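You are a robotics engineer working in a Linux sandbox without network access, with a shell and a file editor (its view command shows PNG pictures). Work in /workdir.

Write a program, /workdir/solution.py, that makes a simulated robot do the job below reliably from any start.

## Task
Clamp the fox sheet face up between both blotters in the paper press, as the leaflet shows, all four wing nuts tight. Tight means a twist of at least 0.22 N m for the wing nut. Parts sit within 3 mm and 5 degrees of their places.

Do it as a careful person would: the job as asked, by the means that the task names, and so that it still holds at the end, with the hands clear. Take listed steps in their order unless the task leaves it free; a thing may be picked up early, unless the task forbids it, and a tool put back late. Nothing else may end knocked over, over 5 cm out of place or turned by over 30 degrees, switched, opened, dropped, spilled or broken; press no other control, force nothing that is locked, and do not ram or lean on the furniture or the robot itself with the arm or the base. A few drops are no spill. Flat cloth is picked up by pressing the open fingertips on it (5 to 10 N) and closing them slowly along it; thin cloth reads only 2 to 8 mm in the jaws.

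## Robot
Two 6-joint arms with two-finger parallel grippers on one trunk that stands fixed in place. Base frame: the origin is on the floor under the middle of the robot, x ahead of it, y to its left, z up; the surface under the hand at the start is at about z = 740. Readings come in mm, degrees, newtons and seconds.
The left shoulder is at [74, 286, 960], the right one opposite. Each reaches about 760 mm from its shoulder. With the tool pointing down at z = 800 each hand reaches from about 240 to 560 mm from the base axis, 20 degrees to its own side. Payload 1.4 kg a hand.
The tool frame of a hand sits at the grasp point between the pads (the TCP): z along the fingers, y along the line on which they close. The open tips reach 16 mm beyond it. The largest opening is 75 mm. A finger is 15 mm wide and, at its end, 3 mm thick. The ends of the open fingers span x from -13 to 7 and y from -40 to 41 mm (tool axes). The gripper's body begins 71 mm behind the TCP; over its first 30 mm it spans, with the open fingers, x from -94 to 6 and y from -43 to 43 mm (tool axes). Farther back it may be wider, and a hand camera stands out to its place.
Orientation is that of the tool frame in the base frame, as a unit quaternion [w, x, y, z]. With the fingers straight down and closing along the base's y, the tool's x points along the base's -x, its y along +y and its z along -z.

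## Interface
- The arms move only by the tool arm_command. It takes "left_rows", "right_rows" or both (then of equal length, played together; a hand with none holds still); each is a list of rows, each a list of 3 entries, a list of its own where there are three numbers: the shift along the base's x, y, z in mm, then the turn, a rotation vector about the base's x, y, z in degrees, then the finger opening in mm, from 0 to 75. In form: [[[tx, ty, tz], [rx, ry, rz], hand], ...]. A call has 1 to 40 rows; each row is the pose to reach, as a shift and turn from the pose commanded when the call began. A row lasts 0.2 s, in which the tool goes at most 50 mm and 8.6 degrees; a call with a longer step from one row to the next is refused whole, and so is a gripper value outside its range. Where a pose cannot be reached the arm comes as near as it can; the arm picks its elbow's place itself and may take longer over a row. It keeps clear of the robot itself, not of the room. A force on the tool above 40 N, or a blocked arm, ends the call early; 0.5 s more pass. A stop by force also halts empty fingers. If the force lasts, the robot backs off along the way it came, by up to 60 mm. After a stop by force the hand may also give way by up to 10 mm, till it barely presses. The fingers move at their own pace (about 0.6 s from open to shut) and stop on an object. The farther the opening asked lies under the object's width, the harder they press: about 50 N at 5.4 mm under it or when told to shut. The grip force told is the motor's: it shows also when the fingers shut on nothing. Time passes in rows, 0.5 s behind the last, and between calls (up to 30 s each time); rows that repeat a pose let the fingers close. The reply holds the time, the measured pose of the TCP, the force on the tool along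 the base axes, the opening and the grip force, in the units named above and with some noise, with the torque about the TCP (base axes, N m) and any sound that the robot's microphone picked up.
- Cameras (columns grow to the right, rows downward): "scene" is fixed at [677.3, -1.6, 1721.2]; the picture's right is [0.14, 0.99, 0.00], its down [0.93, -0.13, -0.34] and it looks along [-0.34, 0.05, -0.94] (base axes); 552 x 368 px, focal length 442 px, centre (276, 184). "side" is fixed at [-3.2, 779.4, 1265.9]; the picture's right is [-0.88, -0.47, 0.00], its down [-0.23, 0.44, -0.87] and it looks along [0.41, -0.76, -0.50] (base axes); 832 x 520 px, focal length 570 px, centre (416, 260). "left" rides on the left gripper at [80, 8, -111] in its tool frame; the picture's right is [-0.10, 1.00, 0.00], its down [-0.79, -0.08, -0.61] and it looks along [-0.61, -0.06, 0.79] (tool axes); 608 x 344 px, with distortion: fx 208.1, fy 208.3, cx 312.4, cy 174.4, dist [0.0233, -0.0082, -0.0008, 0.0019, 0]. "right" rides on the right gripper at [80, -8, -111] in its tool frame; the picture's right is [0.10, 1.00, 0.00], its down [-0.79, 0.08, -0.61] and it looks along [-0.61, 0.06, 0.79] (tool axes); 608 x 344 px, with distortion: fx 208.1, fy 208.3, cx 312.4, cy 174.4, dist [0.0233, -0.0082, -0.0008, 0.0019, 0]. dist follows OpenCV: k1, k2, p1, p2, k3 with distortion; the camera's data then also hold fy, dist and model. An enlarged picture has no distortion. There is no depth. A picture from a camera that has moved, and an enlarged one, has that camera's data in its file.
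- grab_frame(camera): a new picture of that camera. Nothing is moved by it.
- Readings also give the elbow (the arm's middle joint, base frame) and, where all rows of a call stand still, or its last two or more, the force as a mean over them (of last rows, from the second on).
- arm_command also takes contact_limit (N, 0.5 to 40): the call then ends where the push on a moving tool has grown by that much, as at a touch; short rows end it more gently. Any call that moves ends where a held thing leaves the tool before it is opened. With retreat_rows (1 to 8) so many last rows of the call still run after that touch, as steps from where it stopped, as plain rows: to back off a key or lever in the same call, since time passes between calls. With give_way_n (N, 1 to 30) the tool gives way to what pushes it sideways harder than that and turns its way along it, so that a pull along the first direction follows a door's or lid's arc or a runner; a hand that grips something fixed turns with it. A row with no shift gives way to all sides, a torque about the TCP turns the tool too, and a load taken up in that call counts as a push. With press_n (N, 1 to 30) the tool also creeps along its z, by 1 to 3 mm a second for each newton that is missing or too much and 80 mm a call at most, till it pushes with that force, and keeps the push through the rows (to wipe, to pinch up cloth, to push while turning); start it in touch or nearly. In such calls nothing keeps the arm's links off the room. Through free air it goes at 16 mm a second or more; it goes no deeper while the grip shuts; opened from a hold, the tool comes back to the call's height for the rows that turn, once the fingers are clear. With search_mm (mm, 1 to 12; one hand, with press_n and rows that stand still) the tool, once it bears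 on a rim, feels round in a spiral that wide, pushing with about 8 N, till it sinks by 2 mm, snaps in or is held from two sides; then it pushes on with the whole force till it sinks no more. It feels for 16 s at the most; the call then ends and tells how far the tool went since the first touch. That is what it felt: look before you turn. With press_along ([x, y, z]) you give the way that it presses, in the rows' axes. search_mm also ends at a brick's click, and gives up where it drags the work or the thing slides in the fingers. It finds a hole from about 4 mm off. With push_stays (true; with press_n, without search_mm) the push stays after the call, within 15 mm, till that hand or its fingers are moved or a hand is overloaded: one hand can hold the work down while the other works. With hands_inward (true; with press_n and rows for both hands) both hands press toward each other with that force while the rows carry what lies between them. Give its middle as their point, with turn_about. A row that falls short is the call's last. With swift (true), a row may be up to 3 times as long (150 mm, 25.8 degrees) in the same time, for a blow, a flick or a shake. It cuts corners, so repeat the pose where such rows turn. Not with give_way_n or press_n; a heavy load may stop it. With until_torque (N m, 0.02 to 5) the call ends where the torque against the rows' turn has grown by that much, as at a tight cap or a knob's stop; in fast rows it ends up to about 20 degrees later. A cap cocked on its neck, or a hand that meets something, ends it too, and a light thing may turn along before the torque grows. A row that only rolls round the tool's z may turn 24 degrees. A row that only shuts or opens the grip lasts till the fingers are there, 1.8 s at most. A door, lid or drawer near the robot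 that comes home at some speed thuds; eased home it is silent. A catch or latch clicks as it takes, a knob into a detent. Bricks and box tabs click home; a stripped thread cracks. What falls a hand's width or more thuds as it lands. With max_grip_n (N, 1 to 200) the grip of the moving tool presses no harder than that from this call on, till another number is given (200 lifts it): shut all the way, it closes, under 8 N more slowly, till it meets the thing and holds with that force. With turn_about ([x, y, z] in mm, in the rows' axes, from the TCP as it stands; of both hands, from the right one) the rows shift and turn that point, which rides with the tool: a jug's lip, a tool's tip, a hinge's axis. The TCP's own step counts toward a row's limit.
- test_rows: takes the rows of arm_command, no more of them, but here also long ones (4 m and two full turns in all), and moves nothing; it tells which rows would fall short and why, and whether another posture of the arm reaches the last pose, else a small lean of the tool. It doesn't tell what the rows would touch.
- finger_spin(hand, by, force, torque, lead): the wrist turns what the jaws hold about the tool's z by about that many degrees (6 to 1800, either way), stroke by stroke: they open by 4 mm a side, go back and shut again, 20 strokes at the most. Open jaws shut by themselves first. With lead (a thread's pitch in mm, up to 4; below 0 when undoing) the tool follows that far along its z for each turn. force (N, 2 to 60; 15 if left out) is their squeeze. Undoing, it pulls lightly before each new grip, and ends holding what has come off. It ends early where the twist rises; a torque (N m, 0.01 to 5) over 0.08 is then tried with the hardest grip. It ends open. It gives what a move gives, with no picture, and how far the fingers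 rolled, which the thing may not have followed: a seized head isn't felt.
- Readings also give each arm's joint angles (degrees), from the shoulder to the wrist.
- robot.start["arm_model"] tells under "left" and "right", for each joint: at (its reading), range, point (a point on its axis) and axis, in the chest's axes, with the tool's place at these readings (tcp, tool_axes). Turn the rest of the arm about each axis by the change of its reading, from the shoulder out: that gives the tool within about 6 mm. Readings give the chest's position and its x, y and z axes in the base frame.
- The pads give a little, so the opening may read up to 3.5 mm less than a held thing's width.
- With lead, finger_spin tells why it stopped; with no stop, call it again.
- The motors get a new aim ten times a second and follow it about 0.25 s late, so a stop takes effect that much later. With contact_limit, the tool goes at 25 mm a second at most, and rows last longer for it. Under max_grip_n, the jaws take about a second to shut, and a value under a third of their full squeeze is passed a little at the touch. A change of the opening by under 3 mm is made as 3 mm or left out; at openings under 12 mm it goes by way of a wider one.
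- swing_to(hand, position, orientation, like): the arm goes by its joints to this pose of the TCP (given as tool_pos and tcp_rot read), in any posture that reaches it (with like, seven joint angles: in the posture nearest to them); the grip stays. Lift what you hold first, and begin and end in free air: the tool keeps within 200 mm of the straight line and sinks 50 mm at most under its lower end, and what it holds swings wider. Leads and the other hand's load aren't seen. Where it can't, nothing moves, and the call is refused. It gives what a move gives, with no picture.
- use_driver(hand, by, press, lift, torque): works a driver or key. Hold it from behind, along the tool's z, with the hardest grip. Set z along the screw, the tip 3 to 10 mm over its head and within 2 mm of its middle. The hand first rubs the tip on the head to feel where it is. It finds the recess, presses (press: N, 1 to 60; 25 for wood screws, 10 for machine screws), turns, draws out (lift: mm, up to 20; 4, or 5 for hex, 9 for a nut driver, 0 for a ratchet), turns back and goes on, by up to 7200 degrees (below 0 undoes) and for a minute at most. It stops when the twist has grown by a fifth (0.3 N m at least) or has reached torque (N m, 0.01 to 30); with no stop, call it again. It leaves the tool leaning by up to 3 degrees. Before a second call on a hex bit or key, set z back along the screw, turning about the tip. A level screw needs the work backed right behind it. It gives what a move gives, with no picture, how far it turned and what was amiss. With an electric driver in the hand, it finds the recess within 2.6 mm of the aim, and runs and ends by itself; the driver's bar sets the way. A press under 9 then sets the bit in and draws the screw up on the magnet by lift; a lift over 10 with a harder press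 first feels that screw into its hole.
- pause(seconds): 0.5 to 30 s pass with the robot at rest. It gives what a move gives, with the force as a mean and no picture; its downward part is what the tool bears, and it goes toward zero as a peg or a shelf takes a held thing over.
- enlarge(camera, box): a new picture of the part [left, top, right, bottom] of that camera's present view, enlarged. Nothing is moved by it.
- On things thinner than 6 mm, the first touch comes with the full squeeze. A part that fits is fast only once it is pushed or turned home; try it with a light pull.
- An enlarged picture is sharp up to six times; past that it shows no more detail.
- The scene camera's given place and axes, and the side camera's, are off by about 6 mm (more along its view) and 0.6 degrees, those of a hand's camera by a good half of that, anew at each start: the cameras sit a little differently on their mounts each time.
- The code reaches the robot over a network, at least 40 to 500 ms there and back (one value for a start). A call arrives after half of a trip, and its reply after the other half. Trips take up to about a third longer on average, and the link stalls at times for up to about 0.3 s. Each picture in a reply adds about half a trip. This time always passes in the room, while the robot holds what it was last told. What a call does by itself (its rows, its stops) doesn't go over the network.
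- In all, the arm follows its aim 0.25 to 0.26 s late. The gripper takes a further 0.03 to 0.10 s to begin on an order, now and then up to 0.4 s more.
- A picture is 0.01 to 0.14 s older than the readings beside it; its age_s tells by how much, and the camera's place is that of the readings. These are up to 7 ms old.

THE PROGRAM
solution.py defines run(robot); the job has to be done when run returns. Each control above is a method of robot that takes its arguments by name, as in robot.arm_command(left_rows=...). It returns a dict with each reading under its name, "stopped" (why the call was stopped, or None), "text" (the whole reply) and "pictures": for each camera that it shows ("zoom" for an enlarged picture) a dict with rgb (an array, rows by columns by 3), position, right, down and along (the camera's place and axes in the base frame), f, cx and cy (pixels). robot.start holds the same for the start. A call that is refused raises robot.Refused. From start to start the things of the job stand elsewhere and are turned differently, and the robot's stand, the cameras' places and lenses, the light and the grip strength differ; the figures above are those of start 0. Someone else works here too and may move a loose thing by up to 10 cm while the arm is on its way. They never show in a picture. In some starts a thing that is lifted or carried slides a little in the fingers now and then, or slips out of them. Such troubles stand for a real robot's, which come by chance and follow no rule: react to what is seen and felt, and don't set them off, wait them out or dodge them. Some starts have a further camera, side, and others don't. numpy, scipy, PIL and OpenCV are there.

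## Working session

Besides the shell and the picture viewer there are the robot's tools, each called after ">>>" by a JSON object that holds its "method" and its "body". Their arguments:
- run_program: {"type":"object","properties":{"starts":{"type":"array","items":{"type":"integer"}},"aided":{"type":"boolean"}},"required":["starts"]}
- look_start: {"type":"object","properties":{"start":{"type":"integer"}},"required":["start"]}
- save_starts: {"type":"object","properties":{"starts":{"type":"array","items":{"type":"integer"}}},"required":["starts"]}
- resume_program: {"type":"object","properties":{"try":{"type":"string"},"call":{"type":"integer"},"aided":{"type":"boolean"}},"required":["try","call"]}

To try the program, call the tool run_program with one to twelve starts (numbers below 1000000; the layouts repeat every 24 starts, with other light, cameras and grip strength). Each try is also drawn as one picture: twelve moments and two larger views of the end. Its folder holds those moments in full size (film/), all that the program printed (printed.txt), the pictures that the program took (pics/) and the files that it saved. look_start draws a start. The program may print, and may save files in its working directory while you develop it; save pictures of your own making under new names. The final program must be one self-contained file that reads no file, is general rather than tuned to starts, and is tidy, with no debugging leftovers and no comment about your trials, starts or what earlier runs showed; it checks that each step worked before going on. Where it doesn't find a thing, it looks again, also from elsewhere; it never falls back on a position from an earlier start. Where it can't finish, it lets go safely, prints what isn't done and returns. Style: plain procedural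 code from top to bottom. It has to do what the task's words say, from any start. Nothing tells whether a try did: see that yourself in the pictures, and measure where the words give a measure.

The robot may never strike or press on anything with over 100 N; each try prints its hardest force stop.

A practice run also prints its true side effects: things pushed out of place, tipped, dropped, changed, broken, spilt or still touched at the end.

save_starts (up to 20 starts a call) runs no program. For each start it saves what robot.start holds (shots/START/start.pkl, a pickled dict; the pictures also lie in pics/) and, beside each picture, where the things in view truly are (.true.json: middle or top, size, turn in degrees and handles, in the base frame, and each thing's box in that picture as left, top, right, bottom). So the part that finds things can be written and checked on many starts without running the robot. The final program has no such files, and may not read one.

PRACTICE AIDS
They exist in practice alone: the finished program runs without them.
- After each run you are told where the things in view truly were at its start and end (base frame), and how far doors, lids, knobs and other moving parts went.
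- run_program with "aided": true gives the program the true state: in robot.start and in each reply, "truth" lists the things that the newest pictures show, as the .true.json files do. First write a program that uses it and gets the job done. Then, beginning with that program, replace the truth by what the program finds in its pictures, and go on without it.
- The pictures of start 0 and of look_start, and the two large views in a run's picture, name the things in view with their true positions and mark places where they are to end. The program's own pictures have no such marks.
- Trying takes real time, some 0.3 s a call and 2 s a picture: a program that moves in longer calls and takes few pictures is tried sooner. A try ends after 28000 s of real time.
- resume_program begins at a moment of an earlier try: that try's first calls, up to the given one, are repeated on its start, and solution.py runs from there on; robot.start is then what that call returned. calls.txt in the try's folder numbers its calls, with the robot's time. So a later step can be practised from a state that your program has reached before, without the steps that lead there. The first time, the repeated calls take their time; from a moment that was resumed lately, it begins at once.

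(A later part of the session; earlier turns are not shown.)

View /workdir/pics/m.png

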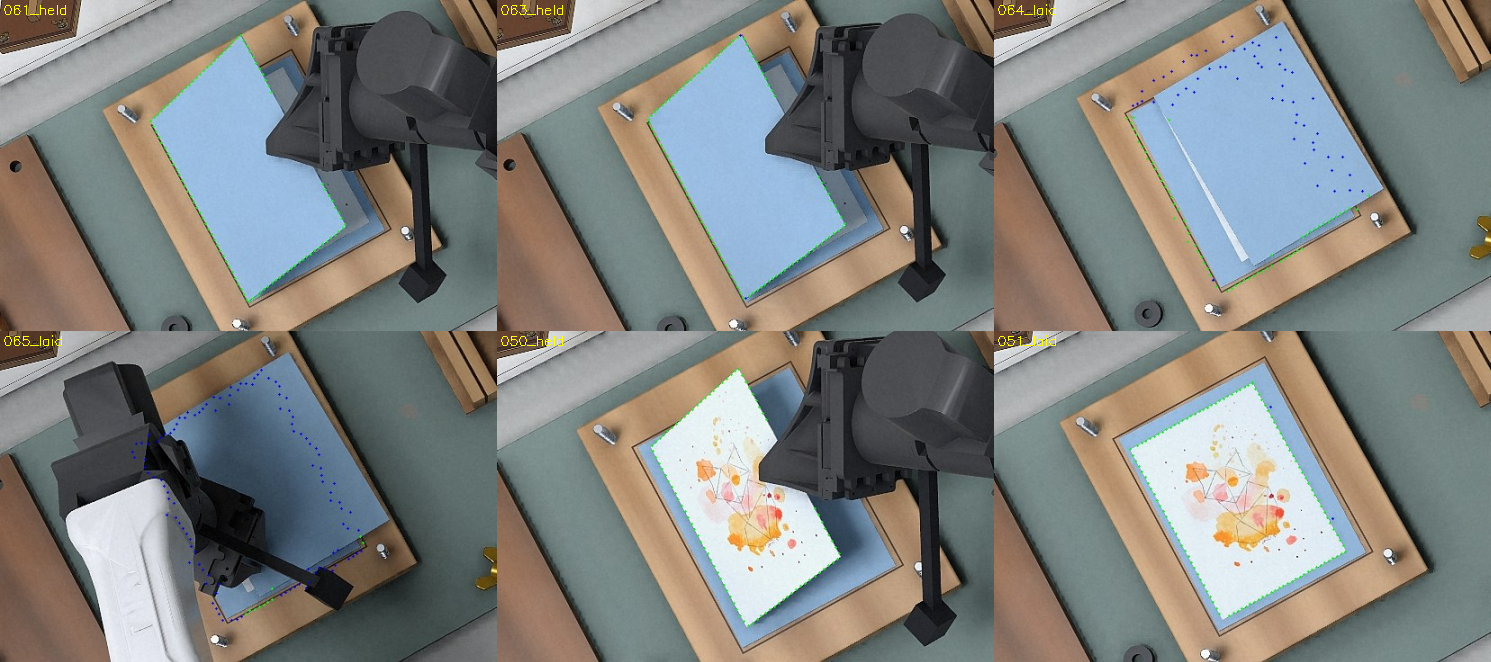

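```bash
cd /workdir; grep 'settle gave\|TOW\|TROUBLE\|WASHER\|haul\|>>' runs/046_start56/log.txt | cut -c1-120 | sed -n '1,200p' | awk -F'#' '{split($2,a,"]"); if (a[1]>855 && a[1]<1200) print}' | head -40; grep -c 'settle gave' runs/046_*/log.txt | tr '\n' ' '
```

```text
[856 #894] WASHER left [479.85 332.41 752.07] 80 11 2 -23.95
[869 #903] settle gave up [-5.43  0.9  -7.88  0.43  0.43 -0.13]
[871 #905] TROUBLE put_washers Trouble('the fingers did not get down beside the part')
[902 #967] WASHER left [383.88 287.68 752.41] 80 11 2 -43.57
[919 #976] settle gave up [-1.64 -0.63  0.31  0.03 -0.02 -0.02]
[950 #1000] WASHER left [477.33 336.4  752.09] 80 11 1 -3.25
[964 #1009] settle gave up [ 1.34  0.1   1.82 -0.3  -0.78  0.13]
[1013 #1055] TOW left 1 [-100.   90.    0.] [-102.51   86.79    0.      0.      0.     -1.89] 12.00
[1024 #1062] haul 12.27 [-1.49  1.34] [16.43 -8.25 -0.14 -1.66 -3.15 -1.16] [ 4.1 -2.3  0. ]
[1026 #1063] haul 26.41 [-2.96  2.08] [14.56 -7.51 -0.   -1.13 -2.78 -0.96] [ 5.  -4.3  0.1]
[1028 #1064] haul 49.62 [-4.28  2.76] [ 6.07 -3.39  0.24 -0.72 -1.35 -0.6 ] [ 5.5 -3.6 -0.1]
[1030 #1065] haul 75.84 [-4.82  3.06] [ 3.56 -1.69  0.16 -0.43 -0.9  -0.42] [ 3.8 -4.1  2. ]
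[1032 #1066] haul 95.84 [-5.14  3.21] [ 8.6  -5.37  0.35 -0.47 -1.66 -0.5 ] [ 6.5 -4.9  1.2]
[1034 #1067] haul 120.78 [-5.92  3.7 ] [ 3.74 -3.39  0.66 -0.13 -0.64 -0.54] [ 6.3 -4.8  1.3]
[1035 #1068] haul 146.14 [-6.25  4.  ] [-12.99   2.93  -1.29   0.34   2.79  -0.1 ] [ 2.7 -1.4  0.5]
[1043 #1074] WASHER left [402.56 588.2  751.98] 40 11 0 8.31
[1054 #1083] settle gave up [-4.71 -2.74 -2.93 -0.63  0.58  0.14]
[1076 #1104] settle gave up [-3.4  -1.98  0.42 -0.09  0.29 -0.37]
[1088 #1116] settle gave up [-3.66 -1.22 -0.15 -0.08  0.38  0.08]
[1119 #1143] settle gave up [-3.42 -0.82  1.51 -0.    0.11 -0.05]
[1131 #1155] settle gave up [-2.66 -0.8   1.85  0.02 -0.22 -0.06]
[1143 #1167] settle gave up [-4.48  0.76  1.   -0.09  0.12  0.19]
[1155 #1179] settle gave up [-3.5   0.34  1.12 -0.12  0.21  0.31]
[1173 #1193] TROUBLE put_washers Trouble('a washer did not stay on its stud')
runs/046_start49/log.txt:8 runs/046_start50/log.txt:12 runs/046_start52/log.txt:5 runs/046_start55/log.txt:15 runs/046_start56/log.txt:45 runs/046_start57/log.txt:5 runs/046_start58/log.txt:2 runs/046_start59/log.txt:85 runs/046_start61/log.txt:8 runs/046_start63/log.txt:3 runs/046_start64/log.txt:9 runs/046_start65/log.txt:9 
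```

```bash
cd /workdir && ls && wc -l src/*.py && ls runs 2>/dev/null | tail -30; cat lg2.sh; cat build.py
```

```text
ana1.py
ana2.py
ana3.py
ana4.py
build.py
cal1.pkl
cal1.py
cal2.py
col.py
e1.py
e2.py
ed.py
exp1.py
exp10.py
exp11.py
exp12.py
exp2.py
exp3.py
exp4.py
exp5.py
exp6.py
exp7.py
exp8.py
exp9.py
fing.py
fing2.py
lg.sh
lg2.sh
lib.py
map1.py
meas.py
meas2.py
meas3.py
mm.py
mont.py
off.py
old
pics
pk.sh
runs
shots
solution.py
src
start0
t1.py
t10.py
t11.py
t12.py
t13.py
t14.py
t15.py
t16.py
t17.py
t18.py
t19.py
t2.py
t20.py
t21.py
t3.py
t4.py
t5.py
t6.py
t7.py
t8.py
t9.py
t_cand.py
tab.py
   123 src/a_geom.py
   393 src/b_arm.py
   170 src/c_vis.py
   207 src/d_shapes.py
   107 src/dev.py
   340 src/e_survey.py
    74 src/f_cal.py
    91 src/g_grip.py
   283 src/h_sheets.py
   163 src/i_plate.py
   221 src/j_small.py
   180 src/k_nuts.py
   231 src/l_moving.py
   260 src/m_steps.py
  2843 total
041_start12
041_start14
041_start18
041_start21
041_start23
041_start3
041_start5
041_start6
042_start21
042_start5
043_start0
043_start18
043_start21
043_start5
044_start18
044_start21
044_start5
045_start11
046_start49
046_start50
046_start52
046_start55
046_start56
046_start57
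046_start58
046_start59
046_start61
046_start63
046_start64
046_start65
#!/bin/bash
for d in /workdir/runs/$1*; do echo "== $d"; sed -n "/${3:-.}/,\$p" $d/log.txt | grep "$2" | sed -e 's/^\[[0-9]* //' -e "s/'//g" -e 's/\.0\([],)]\)/\1/g' -e 's/  */ /g' -e 's/, /,/g' | cut -c1-${4:-170}; grep -A40 Traceback $d/printed.txt | tail -1; done
import sys,glob,re
# usage: build.py [final | experiment file]
mode=sys.argv[1] if len(sys.argv)>1 else 'dev'
parts=sorted(glob.glob('/workdir/src/[a-z]_*.py'))
s=''.join(open(p).read() for p in parts)
if mode=='final':
    s=''.join(l for l in s.splitlines(True) if not l.rstrip().endswith('# DEV')).rstrip()+'\n'
else:
    s+=open('/workdir/src/dev.py').read()
    open('/workdir/lib.py','w').write(s)
    if mode!='dev': s+=open(mode).read()
open('/workdir/solution.py','w').write(s)
compile(s,'solution.py','exec')
```

```bash
cd /workdir && cat src/a_geom.py src/b_arm.py
```

```text
"""Loads the paper press: blotter, fox sheet, blotter, plate, washers, wing nuts.

Lengths are in mm and angles in degrees. A pose is a 4 x 4 matrix. The fixed camera finds
the parts; each arm is calibrated against the outline on the press base, and its hand
camera guides every grasp and every insertion.
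"""
import itertools
from types import SimpleNamespace

import cv2
import numpy as np
from scipy.optimize import least_squares
from scipy.spatial.transform import Rotation

X, Y, Z = np.eye(3)
FLIP = np.diag([-1.0, 1.0, -1.0])

# Heights; the board's top is taken as the datum and the arms are calibrated to it.
TABLE_Z, BOARD_Z, BASE_Z = 740.0, 748.0, 770.5

# Half sizes and other dimensions of the parts.
BOARD = (160.0, 395.0)
PRESS = (118.0, 95.0)
OUTLINE = (85.7, 64.9)
STUDS = np.array([[98.0, 75, 0], [-98, 75, 0], [-98, -75, 0], [98, -75, 0]])
STUD_HEIGHT = 34.5
PLATE_THICK = 12.0
HANDLE, HANDLE_TOP = (50.0, 11.0), 38.0

job = SimpleNamespace()


class Trouble(Exception):
    """A step did not work."""


# ---------------------------------------------------------------- geometry

def rot(axis, degrees):
    return cv2.Rodrigues(np.radians(degrees) * np.asarray(axis, float))[0]


def turn_of(R):
    return Rotation.from_matrix(R).as_rotvec(degrees=True)


def unit(v):
    v = np.asarray(v, float)
    return v / (np.linalg.norm(v, axis=-1, keepdims=True) + 1e-12)


def pose(R, p):
    T = np.eye(4)
    T[:3, :3], T[:3, 3] = R, p
    return T


def flat(x, y, z, yaw=0.0):
    return pose(rot(Z, yaw), [x, y, z])


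def inv(T):
    return pose(T[:3, :3].T, -T[:3, :3].T @ T[:3, 3])


def apply(T, P):
    return np.asarray(P, float) @ T[:3, :3].T + T[:3, 3]


def shifted(T, d):
    return pose(T[:3, :3], T[:3, 3] + d)


def twisted(T, d):
    """T shifted by d[:3] and turned about its own origin by the rotation vector d[3:]."""
    return pose(rot(d[3:], 1) @ T[:3, :3], T[:3, 3] + d[:3])


def turned(T, point, axis, degrees):
    R = rot(axis, degrees)
    return pose(R @ T[:3, :3], point + R @ (T[:3, 3] - point))


def between(A, B):
    """The twist that takes pose A to pose B."""
    return np.r_[B[:3, 3] - A[:3, 3], turn_of(B[:3, :3] @ A[:3, :3].T)]


def heading(v):
    return np.degrees(np.arctan2(v[1], v[0]))


def wrap(degrees, period=360):
    return (degrees + period / 2) % period - period / 2


def tilt_of(T):
    return np.degrees(np.arccos(np.clip(T[2, 2], -1, 1)))


def levelled(T, z):
    return flat(T[0, 3], T[1, 3], z, heading(T[:3, 0]))


def pointing_down(yaw=0.0, lean=0.0):
    """Fingers down, the camera behind them as seen along yaw, the tips leaning ahead."""
    return rot(Z, yaw) @ rot(Y, -lean) @ FLIP


def ramp(x, low, high):
    return np.clip((x - low) / (high - low), 0, 1)


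def box_distance(T, half, P):
    d = np.abs(apply(inv(T), P)) - half
    return np.linalg.norm(np.maximum(d, 0), axis=-1) + np.minimum(d.max(-1), 0)


def box_points(half, step):
    axes = [np.linspace(-h, h, int(2 * h / step) + 2) if h > 1.5 else [0.0] for h in half]
    return np.array(list(itertools.product(*axes)))


# ---------------------------------------------------------------- arm model

JOINT_RANGE = np.array([[-148, 148], [-88, 118], [-88, 85], [-178, -2], [-88, 88], [-118, 118.0]])
UPPER_ARM, FOREARM, WRIST, HAND = 264.0, np.array([245.0, 0, 60]), 74.0, np.array([44.0, 0, 166.3])
FRICTION_BAND = np.array([0.19, 0.7, 0.45, 0.35, 0.34, 0.34])
GEAR_PLAY = 0.15
SOFTNESS = np.array([0.8, 0.8, 0.8, 5.7, 5.7, 5.7])
# Spread of the arm's errors: joint zeros, sag, place of the arm, mount of its camera.
ERROR_SPREAD = np.array([1, 1, 2, 3, 3, 2, 0.01, 0.1, 0.3, 0.5, 0.4, 0.01,
                         15, 15, 15, 4, 4, 4, 0.4, 0.4, 0.4])


def chain(arm, q):
    """Points on the joint axes, the axes and the tool pose for joint angles q."""
    R1 = rot(Z, q[0])
    R2, R3, R4 = (R1 @ rot(Y, pitch) for pitch in np.cumsum(q[1:4]))
    R5 = R4 @ rot(X, q[4])
    R6 = R5 @ rot(Z, q[5]) @ FLIP
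    steps = [arm.root, R1 @ [20, 0, 0], R2[:, 2] * UPPER_ARM, R3 @ FOREARM, -R4[:, 2] * WRIST, 0 * Z]
    points = np.cumsum(steps, axis=0)
    axes = np.array([Z, R1[:, 1], R1[:, 1], R1[:, 1], R4[:, 0], R5[:, 2]])
    return points, axes, pose(R6, points[5] + R6 @ HAND)


def forward(arm, q):
    return chain(arm, q)[2]


def levers(arm, q, point=0 * Z):
    """For each joint, how far a degree moves the point that lies at this offset from the TCP."""
    points, axes, T = chain(arm, q)
    return np.radians(np.cross(axes, T[:3, 3] + point - points))


def inverse(arm, T):
    """Joint angles for a tool pose, and how many mm the arm is short of full stretch."""
    wrist = T[:3, 3] - T[:3, :3] @ HAND - arm.root
    pan = heading(wrist)
    M = rot(Z, -pan) @ T[:3, :3] @ FLIP
    pitch, side, roll = np.degrees([np.arctan2(M[0, 2], M[2, 2]), np.arcsin(np.clip(-M[1, 2], -1, 1)),
                                    np.arctan2(M[1, 0], M[1, 1])])
    v = rot(Z, -pan) @ wrist - [20, 0, 0] + rot(Y, pitch)[:, 2] * WRIST
    span, fore = np.hypot(v[0], v[2]), np.linalg.norm(FOREARM)
    bend = np.arccos(np.clip((span ** 2 - UPPER_ARM ** 2 - fore ** 2) / (2 * UPPER_ARM * fore), -1, 1))
    lift = np.degrees(np.arctan2(v[0], v[2]) - np.arctan2(fore * np.sin(bend), UPPER_ARM + fore * np.cos(bend)))
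    elbow = np.degrees(bend - np.arctan2(FOREARM[0], FOREARM[2]))
    return np.array([pan, lift, elbow, pitch - lift - elbow, side, roll]), UPPER_ARM + fore - span


def gravity_torques(arm, q):
    points, axes, T = chain(arm, q)
    masses = [(1, 1.4, points[1:3].mean(0)), (2, 1.0, points[2:4].mean(0)), (4, 0.9, points[4]),
              (5, 0.7, points[4] + 85 * T[:3, 2])]
    torques = np.zeros(6)
    for joint, kg, centre in masses:
        torques[:joint + 1] += (np.cross(centre - points, -0.00981 * kg * Z) * axes).sum(1)[:joint + 1]
    return torques - [0, 7, 4, 0, 0, 0]


def load_torques(arm, q):
    """The joint torques from the burden, the force that is expected on the tool."""
    return np.degrees(levers(arm, q)) @ arm.burden / 1000 if arm.burden.any() else np.zeros(6)


def joint_errors(arm, q):
    return arm.errors[:6] + arm.errors[6:12] * (gravity_torques(arm, q) + load_torques(arm, q))


def true_pose(arm, q, play=0.0):
    return shifted(forward(arm, q + joint_errors(arm, q) + play * np.eye(6)[0]), arm.errors[12:15])


def joints_for(arm, T):
    """Joint readings that truly put the tool at T, and the room left to the arm's limits."""
    q, spare = inverse(arm, shifted(T, -arm.errors[12:15]))
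    q = q - joint_errors(arm, q - arm.errors[:6])
    room = np.minimum(q - JOINT_RANGE[:, 0], JOINT_RANGE[:, 1] - q).min() - 1.5
    return q, min(room, spare - 3, (q[2] + 64) / 2)


def tool_pose(arm):
    return true_pose(arm, arm.q, arm.play)


def camera_mount(arm):
    return twisted(arm.mount, arm.errors[15:])


def read_pose(reading, name):
    w, x, y, z = reading[name + "_tcp_rot"]
    return pose(Rotation.from_quat([x, y, z, w]).as_matrix(), reading[name + "_tool_pos"])


def read_joints(arm, reading):
    """The joint angles, from their own readings and the finer one of the tool's position."""
    signs = [-arm.side, 1, 1, 1, arm.side, arm.side]
    q = (np.delete(reading[arm.name + "_joint angles"], 2) - [0, 0, 90, 90, 90, 0]) * signs
    L = levers(arm, q)
    return q + L @ np.linalg.solve(L.T @ L + 4 * np.eye(3), reading[arm.name + "_tool_pos"] - forward(arm, q)[:3, 3])


def make_arm(name):
    start = job.robot.start
    first_axis = start["arm_model"][name]["point"][0]
    T = read_pose(start, name)
    arm = SimpleNamespace(name=name, side=1 if name == "left" else -1, command=T, errors=np.zeros(21),
                          root=np.add(start["chest position"], [first_axis[0], first_axis[1], 0]),
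                          mount=inv(T) @ camera_pose(start["pictures"][name]), play=0.0,
                          opening=75.0, held=None, hold=None, load=None, burden=0 * Z, sag=np.zeros(6),
                          adrift=False, calibrated=False)
    arm.q = read_joints(arm, start)
    return arm


def note(reply):
    """Takes over the readings of a reply."""
    for arm in job.arms:
        if arm.name + "_tool_pos" in reply:
            q = read_joints(arm, reply)
            arm.play = np.clip(arm.play - (q[0] - arm.q[0]), -GEAR_PLAY, GEAR_PLAY)
            arm.q = q
            arm.gap = reply[arm.name + "_finger_gap"]
            arm.force = np.array(reply.get(arm.name + "_mean force", reply[arm.name + "_wrist_force"]))
            arm.torque = np.array(reply[arm.name + "_wrist_torque"])
    return reply


# ---------------------------------------------------------------- clearance

def hand_balls(opening):
    """Balls (x, y, z, radius) that fill the hand, in tool axes."""
    finger = [(4, 1.5, 14, 2), (-3, 1.5, 14, 2), (3, 2.5, 5, 3), (-11, 2.5, 4, 3), (2, 3.5, -6, 4),
              (-19, 3.5, -6, 4), (0, 6, -20, 6), (-16, 6, -20, 6), (-32, 5, -20, 6), (-4, 10, -38, 10),
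              (-26, 10, -38, 10), (-48, 9, -40, 9), (-6, 16, -57, 12), (-34, 16, -57, 12),
              (-62, 16, -57, 12), (-86, 16, -57, 11)]
    balls = [(x, s * (y + opening / 2), z, r) for x, y, z, r in finger for s in (1, -1)]
    balls += [(x, y, -78, 12) for x in (-5, -32, -60, -86) for y in (-32, 0, 32)]
    balls += [(-44, 0, z, 31) for z in (-105, -135)] + [(-44, 0, -170, 40), (-84, 0, -100, 16)]
    balls += [(x, 0, -124, 10) for x in (10, 35, 60)] + [(87, 0, -121, 20)]
    return np.array(balls, float)


def tool_balls(T, opening, load=None):
    balls = hand_balls(opening)
    if load is not None:
        balls = np.vstack([balls, load])
    return np.c_[apply(T, balls[:, :3]), balls[:, 3]]


def arm_balls(arm, q, opening, load=None):
    points, axes, T = chain(arm, q + arm.errors[:6])
    links = [points[2] + f * (points[3] - points[2]) for f in (0, 0.25, 0.5, 0.75, 1)]
    links += [points[4] + 45 * axes[4], points[1:3].mean(0)]
    balls = np.vstack([np.c_[links, np.full(len(links), 42.0)], tool_balls(T, opening, load)])
    return balls + np.r_[arm.errors[12:15], 0]


def clearances(balls, skip=()):
    """For each thing of the room, the least distance to it from the balls."""
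    return np.array([(box_distance(T, half, balls[..., :3]) - balls[..., 3]).min(-1)
                     for name, (T, half) in obstacles().items() if not name.startswith(tuple(skip))])


def clearance(balls, skip=()):
    return clearances(balls, skip).min()


def arms_apart(arm, balls):
    other = job.arms[arm is job.arms[0]]
    theirs = arm_balls(other, other.q, other.opening, other.load)[::2]
    ours = balls.reshape(-1, 4)[::3]
    return (np.linalg.norm(ours[:, None, :3] - theirs[:, :3], axis=2) - ours[:, 3:] - theirs[:, 3]).min()


def posture_ok(arm, T, opening, margin, skip=(), load=None):
    q, room = joints_for(arm, T)
    return room > 0 and clearance(arm_balls(arm, q, opening, load), skip) > margin


def leg_clear(arm, qa, qb, margin):
    """Whether the joints can go straight from qa to qb; less room is asked to things close to the ends."""
    for degrees in (12, 1.5):
        steps = int(np.abs((qb - qa) * [1.5, 1.5, 1.2, 1, 1, 0.6]).max() / degrees) + 2
        balls = np.array([arm_balls(arm, q, arm.opening, arm.load) for q in np.linspace(qa, qb, steps)])
        room = clearances(balls)
        if (room.min(1) < np.minimum(margin, room[:, [0, -1]].min(1) - 1)).any() or arms_apart(arm, balls) < 25:
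            return False
    return True


def plan(arm, goal, margin=22):
    """Joint waypoints from the present posture to the goal that keep clear of the room."""
    def raised(q, height, back):
        T = true_pose(arm, q)
        inward = unit((arm.root - T[:3, 3]) * [1, 1, 0])
        high = joints_for(arm, shifted(T, height * Z + back * inward))[0]
        return np.clip(high, JOINT_RANGE[:, 0] + [4, 4, 26, 4, 4, 4], JOINT_RANGE[:, 1] - 4)

    lifts = [(0, 0), (35, 0), (80, 10), (140, 30), (210, 60)]
    pairs = sorted(itertools.product(lifts, lifts), key=lambda p: p[0][0] + p[1][0])
    routes = [[raised(arm.q, *a)] * (a[0] > 0) + [raised(goal, *b)] * (b[0] > 0) for a, b in pairs]
    for a, b in pairs:
        first, last = raised(arm.q, *a), raised(goal, *b)
        for folded in ([5, -5, -85], [-10, 0, -75]):
            middle = (first + last) / 2
            middle[1:4] = folded
            routes.append([first, middle, last])
    known = {}
    ends = clearances(np.array([arm_balls(arm, q, arm.opening, arm.load) for q in (arm.q, goal)]))
    for route in routes:
        points = [arm.q] + route + [goal]
        room = clearances(np.array([arm_balls(arm, q, arm.opening, arm.load) for q in points]))
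        if (room.min(1) < np.minimum(margin, ends.min(1) - 1)).any():
            continue
        for qa, qb in zip(points, points[1:]):
            key = (qa.tobytes(), qb.tobytes())
            if key not in known:
                known[key] = leg_clear(arm, qa, qb, margin)
            if not known[key]:
                break
        else:
            return points[1:]
    if margin > 8:
        return plan(arm, goal, margin / 2)
    raise Trouble("no clear way for the %s arm" % arm.name)


# ---------------------------------------------------------------- motion

def send(arm, commands, opening=None, **options):
    """Plays commanded tool poses as rows and returns the last reply."""
    if opening is not None:
        arm.opening = float(np.clip(opening, 0, 75))
    for first in range(0, len(commands), 40):
        part = commands[first:first + 40]
        steps = [between(arm.command, T) for T in part]
        rows = [[d[:3].tolist(), d[3:].tolist(), arm.opening] for d in steps]
        reply = note(job.robot.arm_command(**{arm.name + "_rows": rows}, **options))
        record(arm, [arm.command] + part, options)  # DEV
        arm.command = part[-1]
        if reply["stopped"]:
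            arm.command, arm.adrift = forward(arm, arm.q), True
            break
    return reply


def joint_rows(arm, waypoints, speed, start=None):
    """Commanded poses along joint waypoints at up to speed mm a row, eased at both ends."""
    points = [inverse(arm, arm.command)[0] if start is None else start] + list(waypoints)
    fine = [points[0]]
    for qa, qb in zip(points, points[1:]):
        count = int(np.abs(qb - qa).max() / 2) + 1
        fine += [qa + (qb - qa) * (i + 1) / count for i in range(count)]
    poses = [forward(arm, q) for q in fine]
    steps = np.array([between(A, B) for A, B in zip(poses, poses[1:])])
    cost = np.maximum(np.linalg.norm(steps[:, :3], axis=1) / speed,
                      np.linalg.norm(steps[:, 3:], axis=1) / min(8.0, speed / 3))
    along = np.r_[0, np.cumsum(cost + 1e-9)]
    count = int(along[-1]) + 1
    pace = np.r_[0.5, np.ones(count - 1), 0.5] if count > 2 else np.ones(count)
    marks = np.cumsum(pace) / pace.sum() * along[-1]
    return [forward(arm, np.array([np.interp(m, along, joint) for joint in np.transpose(fine)])) for m in marks]


def against_friction(arm, goal, start):
    """The joint command that ends at the goal readings although the joints drag."""
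    command = goal + arm.sag + FRICTION_BAND * np.clip((goal - start) / 0.12, -1, 1) - SOFTNESS * load_torques(arm, goal)
    return np.clip(command, JOINT_RANGE[:, 0] + 0.3, JOINT_RANGE[:, 1] - 0.3)


def goal_joints(arm, T):
    q, room = joints_for(arm, T)
    if room < -30:
        raise Trouble("out of the %s arm's reach" % arm.name)
    q[0] -= np.clip(arm.play - 3 * (q[0] - arm.play - arm.q[0]), -GEAR_PLAY, GEAR_PLAY)
    return q


def checked(reply):
    if reply["stopped"]:
        raise Trouble("the arm was stopped: " + reply["stopped"])
    return reply


def regain(arm):
    """After a stopped call the commanded pose is not known exactly; this sets it anew, in free air."""
    if arm.adrift:
        T = forward(arm, arm.q)
        x, y, z, w = Rotation.from_matrix(T[:3, :3]).as_quat()
        note(job.robot.swing_to(hand=arm.name, position=T[:3, 3].tolist(), orientation=[w, x, y, z]))
        arm.command, arm.adrift = T, False


def travel_joints(arm, goal, speed=46):
    """Goes to a posture in free air by a clear way, slowing down at its corners."""
    regain(arm)
    route, rows = plan(arm, goal), []
    route = [against_friction(arm, end, start) for start, end in zip([arm.q] + route, route)]
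    for start, end in zip([None] + route, route):
        rows += joint_rows(arm, [end], speed, start)
    return checked(send(arm, rows))


def travel(arm, T, opening=None, speed=46):
    """Takes the tool to a pose in free air, with the other arm folded away."""
    if opening is not None and abs(opening - arm.opening) > 2:
        arm.opening = opening
    park(job.arms[arm is job.arms[0]])
    return travel_joints(arm, goal_joints(arm, T), speed)


def glide_route(arm, poses):
    """Joint commands that take the tool along straight lines through the poses."""
    route, here, q = [], tool_pose(arm), arm.q
    for T in poses:
        d = between(here, T)
        count = int(max(np.linalg.norm(d[:3]) / 8, np.linalg.norm(d[3:]) / 4)) + 1
        for i in range(count):
            goal = goal_joints(arm, twisted(here, d * (i + 1) / count))
            route.append(against_friction(arm, goal, q))
            q = goal
        here = T
    return route


def glide(arm, *poses, opening=None, speed=20, **options):
    return send(arm, joint_rows(arm, glide_route(arm, poses), speed), opening, **options)


def wrist_step(arm, shift):
    """The change of the wrist's joints that shifts the tool so in the level."""
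    L = levers(arm, arm.q + arm.errors[:6], 10 * tool_pose(arm)[:3, 2])[3:5, :2]
    return np.r_[0, 0, 0, np.linalg.solve(L @ L.T + 0.3 * np.eye(2), L @ shift), 0]


def settle(arm, T, within=0.8, tries=6):
    """Corrects the command until the readings put the tool at T; the wrist takes up the last bit."""
    for _ in range(tries):
        off = between(tool_pose(arm), T)
        aside, close = np.hypot(*off[:2]), abs(off[2]) < 1 + within and np.linalg.norm(off[3:]) < 1.4
        if close and aside < within:
            return
        goal = goal_joints(arm, T)
        if close and aside < 3:
            goal = arm.q + wrist_step(arm, off[:2])
        moving = np.abs(goal - arm.q) > 0.05
        command = np.where(moving, against_friction(arm, goal, arm.q), inverse(arm, arm.command)[0])
        checked(send(arm, joint_rows(arm, [command], 20)))
        limit = 0.4 + np.linalg.norm(arm.burden) / 3
        arm.sag = np.clip(arm.sag + 0.3 * (goal - arm.q) * moving, -limit, limit)
    log("settle gave up", between(tool_pose(arm), T))  # DEV


def trim(arm, miss):
    """Takes up with the wrist alone the level miss that the function tells; the other joints rest in their friction."""
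    leads, each = np.outer([0, 0.3, -0.3], np.ones(6)), np.arange(6)
    for _ in range(8):
        log("trim", miss())  # DEV
        step = -wrist_step(arm, miss())
        way = (np.sign(step) * (np.abs(step) > [1, 1, 1, 0.11, 0.14, 1])).astype(int)
        if not way.any():
            return
        goal = arm.q + step * np.abs(way)
        checked(send(arm, [forward(arm, goal + leads[way, each] - SOFTNESS * load_torques(arm, goal))] * 2))
        leads[way, each] += 0.7 * (goal - arm.q) * np.abs(way)


def dip(arm, depth):
    """Lowers the tool by the shoulder alone, which keeps it on a known arc however the joints stick."""
    turn = FRICTION_BAND[1] - depth / levers(arm, arm.q + arm.errors[:6])[1, 2]
    rest = arm.q - SOFTNESS * load_torques(arm, arm.q)
    return checked(send(arm, [forward(arm, rest + np.eye(6)[1] * a) for a in np.linspace(0, turn, int(depth / 2.5) + 3)]))


def dip_way(arm):
    """How the tool moves for each mm that it dips."""
    way = levers(arm, arm.q + arm.errors[:6])[1]
    return -way / way[2]


def fingers(arm, opening, force=200):
    """Opens or shuts the fingers and returns the gap."""
    send(arm, [arm.command], opening, max_grip_n=force)
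    return arm.gap


def park(arm):
    """Folds the arm away to its own side, out of the fixed camera's view of the board."""
    goal = np.array([85 * arm.side, -5, 5, -20, 0, 0.0])
    if np.abs(goal - arm.q).max() > 5:
        travel_joints(arm, goal)
```

```bash
cd /workdir && cat src/c_vis.py src/d_shapes.py
```

```text
# ---------------------------------------------------------------- pictures

def camera_pose(picture):
    axes = np.c_[picture["right"], picture["down"], picture["along"]]
    return pose(Rotation.from_matrix(axes).as_matrix(), picture["position"])


def make_view(picture, T):
    return SimpleNamespace(image=picture["rgb"].astype("f4"), T=T, f=picture["f"],
                           centre=np.array([picture["cx"], picture["cy"]]), screens=[])


def project(view, P):
    Q = (np.asarray(P, float) - view.T[:3, 3]) @ view.T[:3, :3]
    return Q[..., :2] / np.maximum(Q[..., 2:], 1) * view.f + view.centre


def back_project(view, pixels, z):
    """Where the rays through the pixels meet the level z."""
    xy = (np.asarray(pixels, float) - view.centre) / view.f
    rays = np.concatenate([xy, np.ones_like(xy[..., :1])], -1) @ view.T[:3, :3].T
    return view.T[:3, 3] + rays * (z - view.T[2, 3]) / rays[..., 2:]


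def sample(image, pixels):
    grid = (pixels.reshape(len(pixels), -1, 2) - 0.5).astype("f4")
    values = cv2.remap(image, grid, None, cv2.INTER_LINEAR, borderMode=cv2.BORDER_REPLICATE)
    return values.reshape(pixels.shape[:-1] + image.shape[2:])


def enlarged(camera, T, points, pad):
    """An enlarged picture, from a camera at pose T, that holds the points and pad mm round them."""
    whole = make_view(job.robot.start["pictures"][camera], T)
    size = np.array(whole.image.shape[1::-1], float)
    points = np.reshape(points, (-1, 3))
    pixels = project(whole, points)
    border = pad * whole.f / max(60, apply(inv(T), points)[:, 2].mean())
    low, high = np.clip(pixels.min(0) - border, 0, size), np.clip(pixels.max(0) + border, 0, size)
    half = size / 2 * np.clip(((high - low) / size).max(), 1 / 6, 0.97)
    middle = np.clip((low + high) / 2, half, size - half)
    box = [int(round(v)) for v in np.r_[middle - half, middle + half]]
    return make_view(job.robot.enlarge(camera=camera, box=box)["pictures"]["zoom"], T)


def finger_bodies(arm):
    rim = np.array([[7, 0, 17], [-6, 0, 17], [7, 4, 17], [-6, 4, 17], [7, 17, -30], [7, 0, -30],
                    [-48, 0, -30], [-48, 8, -30]]) + arm.gap / 2 * Y
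    return [apply(tool_pose(arm), rim * [1, side, 1]) for side in (1, -1)]


def arm_bodies(arm, q):
    """Convex bodies round the gripper, its camera and the forearm."""
    T, joints = true_pose(arm, q), chain(arm, q + arm.errors[:6])[0] + arm.errors[12:15]
    return [apply(T, block((52, 45), -200, -30) - 45 * X), apply(T, block((55, 20), -142, -100) + 55 * X),
            (joints[2:5, None] + 36 * np.vstack([np.eye(3), -np.eye(3)])).reshape(-1, 3)]


def scene_view(points, pad):
    view = enlarged("scene", job.scene_pose, points, pad)
    for arm in job.arms:
        view.screens += finger_bodies(arm) + arm_bodies(arm, arm.q)
    return view


def hand_view(arm, points, pad):
    view = enlarged(arm.name, tool_pose(arm) @ camera_mount(arm), points, pad)
    view.screens = finger_bodies(arm)
    return view


def in_sight(view, P, border=3):
    pixels = project(view, P)
    return ((pixels > border) & (pixels < np.array(view.image.shape[1::-1]) - border)).all(-1)


# ---------------------------------------------------------------- colours

def tints(colour):
    """Logarithms of red over green, blue over green, and green."""
    logs = np.log(colour + 4)
    return logs[..., 0] - logs[..., 1], logs[..., 2] - logs[..., 1], logs[..., 1]


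def woody(colour):
    red, blue, _ = tints(colour)
    return ramp(red - blue, 0.10, 0.22) * ramp(red, 0.0, 0.06)


def brassy(colour):
    red, blue, _ = tints(colour)
    return ramp(-blue, 0.12, 0.35) * ramp(-blue - 1.5 * red, -0.05, 0.12)


def bluish(colour):
    red, blue, _ = tints(colour)
    return ramp(blue - red, 0.2, 0.32) * ramp(blue, 0.04, 0.1)


def steely(colour):
    return ramp(colour[..., 2] / (colour[..., 0] + 10), 0.6, 0.85) * ramp(colour[..., 2], 40, 90)


def greenness(colour):
    red, blue, _ = tints(colour)
    return -red - blue / 2


def darkness(colour):
    return (5.5 - tints(colour)[2]) * (1 - woody(colour) / 4)


def contrast(a, b):
    return np.abs(a - b).sum(-1) / (a + b + 20).sum(-1)


# An edge rule rates the colours just inside, on and just outside a supposed edge.

def dark_line(inside, on, outside):
    sides = np.minimum(inside[..., 1], outside[..., 1])
    return np.clip((sides - on[..., 1]) / (sides + 10), 0, 1) * np.maximum(woody(inside), woody(outside))


def any_edge(inside, on, outside):
    return contrast(inside, outside)


def dark_inside(inside, on, outside):
    return np.maximum((outside - inside).sum(-1), 0) / (inside + outside + 20).sum(-1)


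def grey_inside(inside, on, outside):
    less_green = (greenness(outside) - greenness(inside) - 0.04) * ramp(outside[..., 1], 15, 40) * (1 - woody(inside))
    return np.maximum(dark_inside(inside, on, outside), less_green / 2)


def green_inside(inside, on, outside):
    return contrast(inside, outside) * ramp(greenness(inside) - greenness(outside), 0, 0.08) * (1 - woody(outside))


def bluer(a, b):
    (red, blue, _), (other_red, other_blue, _) = tints(a), tints(b)
    return ramp(blue - red - other_blue + other_red, 0.05, 0.18) * ramp(blue - red, 0, 0.12)


def blue_inside(inside, on, outside):
    return contrast(inside, outside) * np.maximum(bluish(inside), bluer(inside, outside))


def blue_outside(inside, on, outside):
    return contrast(inside, outside) * bluer(outside, inside)


def shaded_outside(inside, on, outside):
    (red, blue, green), (other_red, other_blue, other_green) = tints(inside), tints(outside)
    step = green - np.minimum(other_green, tints(on)[2])
    return step * (1 - ramp(np.abs(blue - red - other_blue + other_red), 0.08, 0.16))


def wood_inside(inside, on, outside):
    return contrast(inside, outside) * woody(inside)


def wood_outside(inside, on, outside):
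    return contrast(inside, outside) * woody(outside)


def brass_inside(inside, on, outside):
    return contrast(inside, outside) * np.maximum(brassy(inside) - 0.7 * brassy(outside), 0)


# ---------------------------------------------------------------- shapes

def corners(half, z=0.0):
    a, b = half[:2]
    return np.array([[a, b, z], [-a, b, z], [-a, -b, z], [a, -b, z]], float)


def along_sides(points, count, closed=True):
    """Points on the sides of a polygon and the directions of these sides."""
    starts, ends = (points, np.roll(points, -1, 0)) if closed else (points[:-1], points[1:])
    share = ((np.arange(count) + 0.5) / count)[:, None]
    P = starts[:, None] + (ends - starts)[:, None] * share
    return P.reshape(-1, 3), np.repeat(unit(ends - starts), count, 0)


def circle(centre, radius, count):
    angles = np.arange(count) * 2 * np.pi / count
    outward = np.c_[np.cos(angles), np.sin(angles), 0 * angles]
    return centre + radius * outward, np.cross(Z, outward)


def cylinder(radius, low, high):
    return np.vstack([circle(z * Z, radius, 32)[0] for z in (low, high)])


def block(half, low, high):
    return np.vstack([corners(half, low), corners(half, high)])


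def picture_plane(eye, P, middle):
    """P as seen from the eye, in mm across the line of sight to the middle; anticlockwise stays so."""
    back = unit(eye - middle)
    across = unit(np.cross([0.6, 0.8, 0] if abs(back[2]) > 0.7 else Z, back))
    Q = (P - eye) @ np.c_[across, np.cross(back, across), back]
    return Q[:, :2] * np.linalg.norm(eye - middle) / np.maximum(-Q[:, 2:], 1)


def rim_of(points):
    return cv2.convexHull(points.astype("f4"), returnPoints=False)[:, 0]


def uncovered(eye, P, parts, margin):
    """Which of the points lie outside the outlines of the convex parts."""
    free, spots = np.ones(len(P), bool), picture_plane(eye, P, P.mean(0))
    for part in parts:
        rim = picture_plane(eye, part, P.mean(0))
        rim = rim[rim_of(rim)]
        side = unit(np.roll(rim, -1, 0) - rim)
        free &= ((spots[:, None] - rim) * np.c_[side[:, 1], -side[:, 0]]).sum(2).max(1) > margin
    return free


def silhouette(eye, parts, step):
    """Points and directions on the outline of a body made of convex parts."""
    points, directions = [], []
    for i, part in enumerate(parts):
        rim = part[rim_of(picture_plane(eye, part, part.mean(0)))]
        sides = np.roll(rim, -1, 0) - rim
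        ends = np.cumsum(np.linalg.norm(sides, axis=1))
        marks = np.arange(step / 2, ends[-1], step)
        side = np.searchsorted(ends, marks)
        D = unit(sides[side])
        P = rim[side] + sides[side] - D * (ends[side] - marks)[:, None]
        free = uncovered(eye, P, parts[:i] + parts[i + 1:], step / 3)
        points.append(P[free])
        directions.append(D[free])
    return np.vstack(points), np.vstack(directions)


def make_kind(body, likeness, rule, step, marks=()):
    """A kind of part: convex pieces, the look of its outline, and edges marked on its top."""
    points = np.vstack(body)
    return SimpleNamespace(body=body, likeness=likeness, rule=rule, step=step, marks=marks,
                           middle=(points.max(0) + points.min(0)) / 2, half=np.ptp(points, axis=0) / 2)


WING = np.array([[x, y, z] for y in (-1.8, 1.8) for x, z in
                 ((5.9, 2.3), (13.2, 4.4), (19.8, 12.6), (17.3, 20.2), (11.6, 20.2), (6.1, 10.1))])
NUT = make_kind([cylinder(7.9, 0, 10.3), WING, WING * [-1, 1, 1]], brassy, brass_inside, 1.2,
                [circle(10.3 * Z, 4.35, 20) + (dark_inside,)])
WASHER = make_kind([cylinder(11, -4, 4)], darkness, grey_inside, 1.5, [circle(4 * Z, 4.4, 20) + (any_edge,)])
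PLATE = make_kind([block(PRESS, 0, PLATE_THICK), block(HANDLE, PLATE_THICK, HANDLE_TOP)], woody, any_edge, 8,
                  [circle(stud + PLATE_THICK * Z, 5, 12) + (dark_inside,) for stud in STUDS])
BASE = make_kind([block(PRESS, -17, 0)], woody, None, 8, [along_sides(corners(OUTLINE), 30) + (dark_line,)])
BLOTTER = make_kind([block((83, 62), -1, 1)], bluish, blue_inside, 5)
FOX = make_kind([block((74, 52.5), -0.3, 0.3)], None, any_edge, 5)


def edges_of(kind, eye):
    """The edges (points, directions, rule) that a part shows to an eye given in its own axes."""
    edges = [silhouette(eye, kind.body, kind.step) + (kind.rule,)] if kind.rule else []
    for P, D, rule in kind.marks:
        if unit(eye - P[0])[2] > 0.3:
            free = uncovered(eye, P, kind.body[1:], kind.step / 3)
            edges.append((P[free], D[free], rule))
    return edges


# ---------------------------------------------------------------- fitting shapes to pictures

def outward(view, T, P, D):
    """The pixels of the points P, which run anticlockwise along D as seen, and their outward normals."""
    pixels = project(view, apply(T, P))
    tangent = unit(project(view, apply(T, P + 0.1 * D)) - pixels)
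    return pixels, np.c_[-tangent[:, 1], tangent[:, 0]]


def find_edges(view, T, P, D, rule, span):
    """Seeks edges up to span pixels across the projected points: their places, normals and strengths."""
    pixels, normal = outward(view, T, P, D)
    steps = np.arange(-int(2 * span) - 5, int(2 * span) + 6) / 2
    spots = (pixels[:, None, None] + steps[:, None, None] * normal[:, None, None]
             + np.array([[-1.5], [0], [1.5]]) * (normal[:, ::-1] * [1, -1])[:, None, None])
    profile = sample(view.image, spots).mean(2)
    score, steps = rule(profile[:, :-8], profile[:, 4:-4], profile[:, 8:]), steps[4:-4]
    peaks = score[:, 1:-1] * (score[:, 1:-1] >= np.maximum(score[:, :-2], score[:, 2:]))
    best, each = np.argmax(peaks * (1 - 0.6 * (steps[1:-1] / span) ** 2), 1), np.arange(len(P))
    a, b, c = (score[each, best + i] for i in range(3))
    offset = steps[best + 1] + 0.25 * np.clip((a - c) / (a - 2 * b + c - 1e-9), -1, 1)
    if rule is not dark_line:
        across = profile[each[:, None], best[:, None] + np.arange(11)]
        change = across[:, -1:] - across[:, :1]
        mix = ((across - across[:, :1]) * change).sum(2) / ((change ** 2).sum(2) + 1)
        offset = steps[best + 1] + (5.5 - np.clip(mix, 0, 1).sum(1)) / 2
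    return pixels + offset[:, None] * normal, normal, ramp(peaks[each, best], 0.025, 0.1)


def fit(view, T, shape, spread, spans, prior=None):
    """Moves the pose T until the shape's edges lie on those in the view.

    The shape is a kind of part or a list of edges; spread tells how far the pose may leave
    the prior. Returns the pose and the share of the visible edge points that were found.
    """
    prior, stiffness = T if prior is None else prior, 1 / np.square(spread)
    for span in spans:
        seen, total = [], 0
        for P, D, rule in shape if isinstance(shape, list) else edges_of(shape, apply(inv(T), view.T[:3, 3])):
            total += len(P)
            if len(P):
                shown = in_sight(view, apply(T, P)) & uncovered(view.T[:3, 3], apply(T, P), view.screens, 0.5)
                if shown.any():
                    seen.append((P[shown],) + find_edges(view, T, P[shown], D[shown], rule, span))
        if not seen:
            return T, 0.0
        P, spots, normal, strength = (np.concatenate(column) for column in zip(*seen))

        def misses(U):
            return ((project(view, apply(U, P)) - spots) * normal).sum(1)

        for step in range(6):
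            miss = misses(T)
            J = np.array([misses(twisted(T, 0.01 * e)) - miss for e in np.eye(6)]).T / 0.01
            scale = max(0.8, 0.7 * span * 0.6 ** step)
            weight = strength / (1 + (miss / scale) ** 2) ** 2 / max(1, scale) ** 2
            T = twisted(T, -np.linalg.solve(J.T @ (J * weight[:, None]) + np.diag(stiffness),
                                            J.T @ (weight * miss) + between(prior, T) * stiffness))
    slack = max(1.5, 0.25 * pixels_per_mm(view, T))
    job.last_fit = view, spots, strength, strength * (np.abs(misses(T)) < slack)  # DEV
    return T, float(np.sum(strength * (np.abs(misses(T)) < slack)) / max(len(P), 0.4 * total))


def pixels_per_mm(view, T):
    return view.f / max(50, apply(inv(view.T), T[:3, 3])[2])


def best_overlaps(view, kind, guesses, reach):
    """The guesses, each moved level by up to reach mm to where it covers the most likeness; best first."""
    scale = pixels_per_mm(view, guesses[0])
    step = max(1.0, reach * scale / 15)
    shifts = np.stack(np.meshgrid(*[np.arange(-15, 16) * step] * 2), -1).reshape(-1, 1, 2)
    likeness = cv2.GaussianBlur(kind.likeness(view.image).astype("f4"), (0, 0), 0.6 * step)
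    depth, rated = max(1.3 * step, kind.step * scale * 0.7), []
    for T in guesses:
        pixels, normal = outward(view, T, *silhouette(apply(inv(T), view.T[:3, 3]), kind.body, 2 * kind.step))
        inner, outer = (sample(likeness, pixels + side * depth * normal + shifts) for side in (-1, 1))
        score = np.clip(inner - outer, -0.4, 0.4).mean(1)
        spot = project(view, T[:3, 3]) + shifts[score.argmax(), 0]
        rated.append((score.max(), pose(T[:3, :3], back_project(view, spot, T[2, 3]))))
    return [T for score, T in sorted(rated, key=lambda r: -r[0])]


def best_fit(view, kind, guesses, reach, spread, enough=0.85):
    """The best of the fits that begin at the guesses and seek edges up to reach mm away."""
    first = max(4, min(22, reach * pixels_per_mm(view, guesses[0])))
    spans = [first, 0.6 * first + 1, 0.3 * first + 1.5, 3, 2]
    best = (guesses[0], -1.0)
    for T in guesses:
        best = max(best, fit(view, T, kind, spread, spans), key=lambda result: result[1])
        if best[1] > enough:
            break
    fit(view, best[0], kind, spread, [2])  # DEV
    return best


def locate(view, kind, guesses, reach, spread, tries=3):
    """The pose of a part that lies within reach mm of one of the guesses, and how well it fits."""
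    return best_fit(view, kind, best_overlaps(view, kind, guesses, reach)[:tries], 1 + reach / 6, spread)


def nudged(T):
    return [T @ flat(x, y, 0) for x, y in ((0, 0), (4, 0), (-4, 0), (0, 4), (0, -4))]


def swivelled(T, angles):
    return [pose(rot(Z, a) @ T[:3, :3], T[:3, 3]) for a in angles]
```

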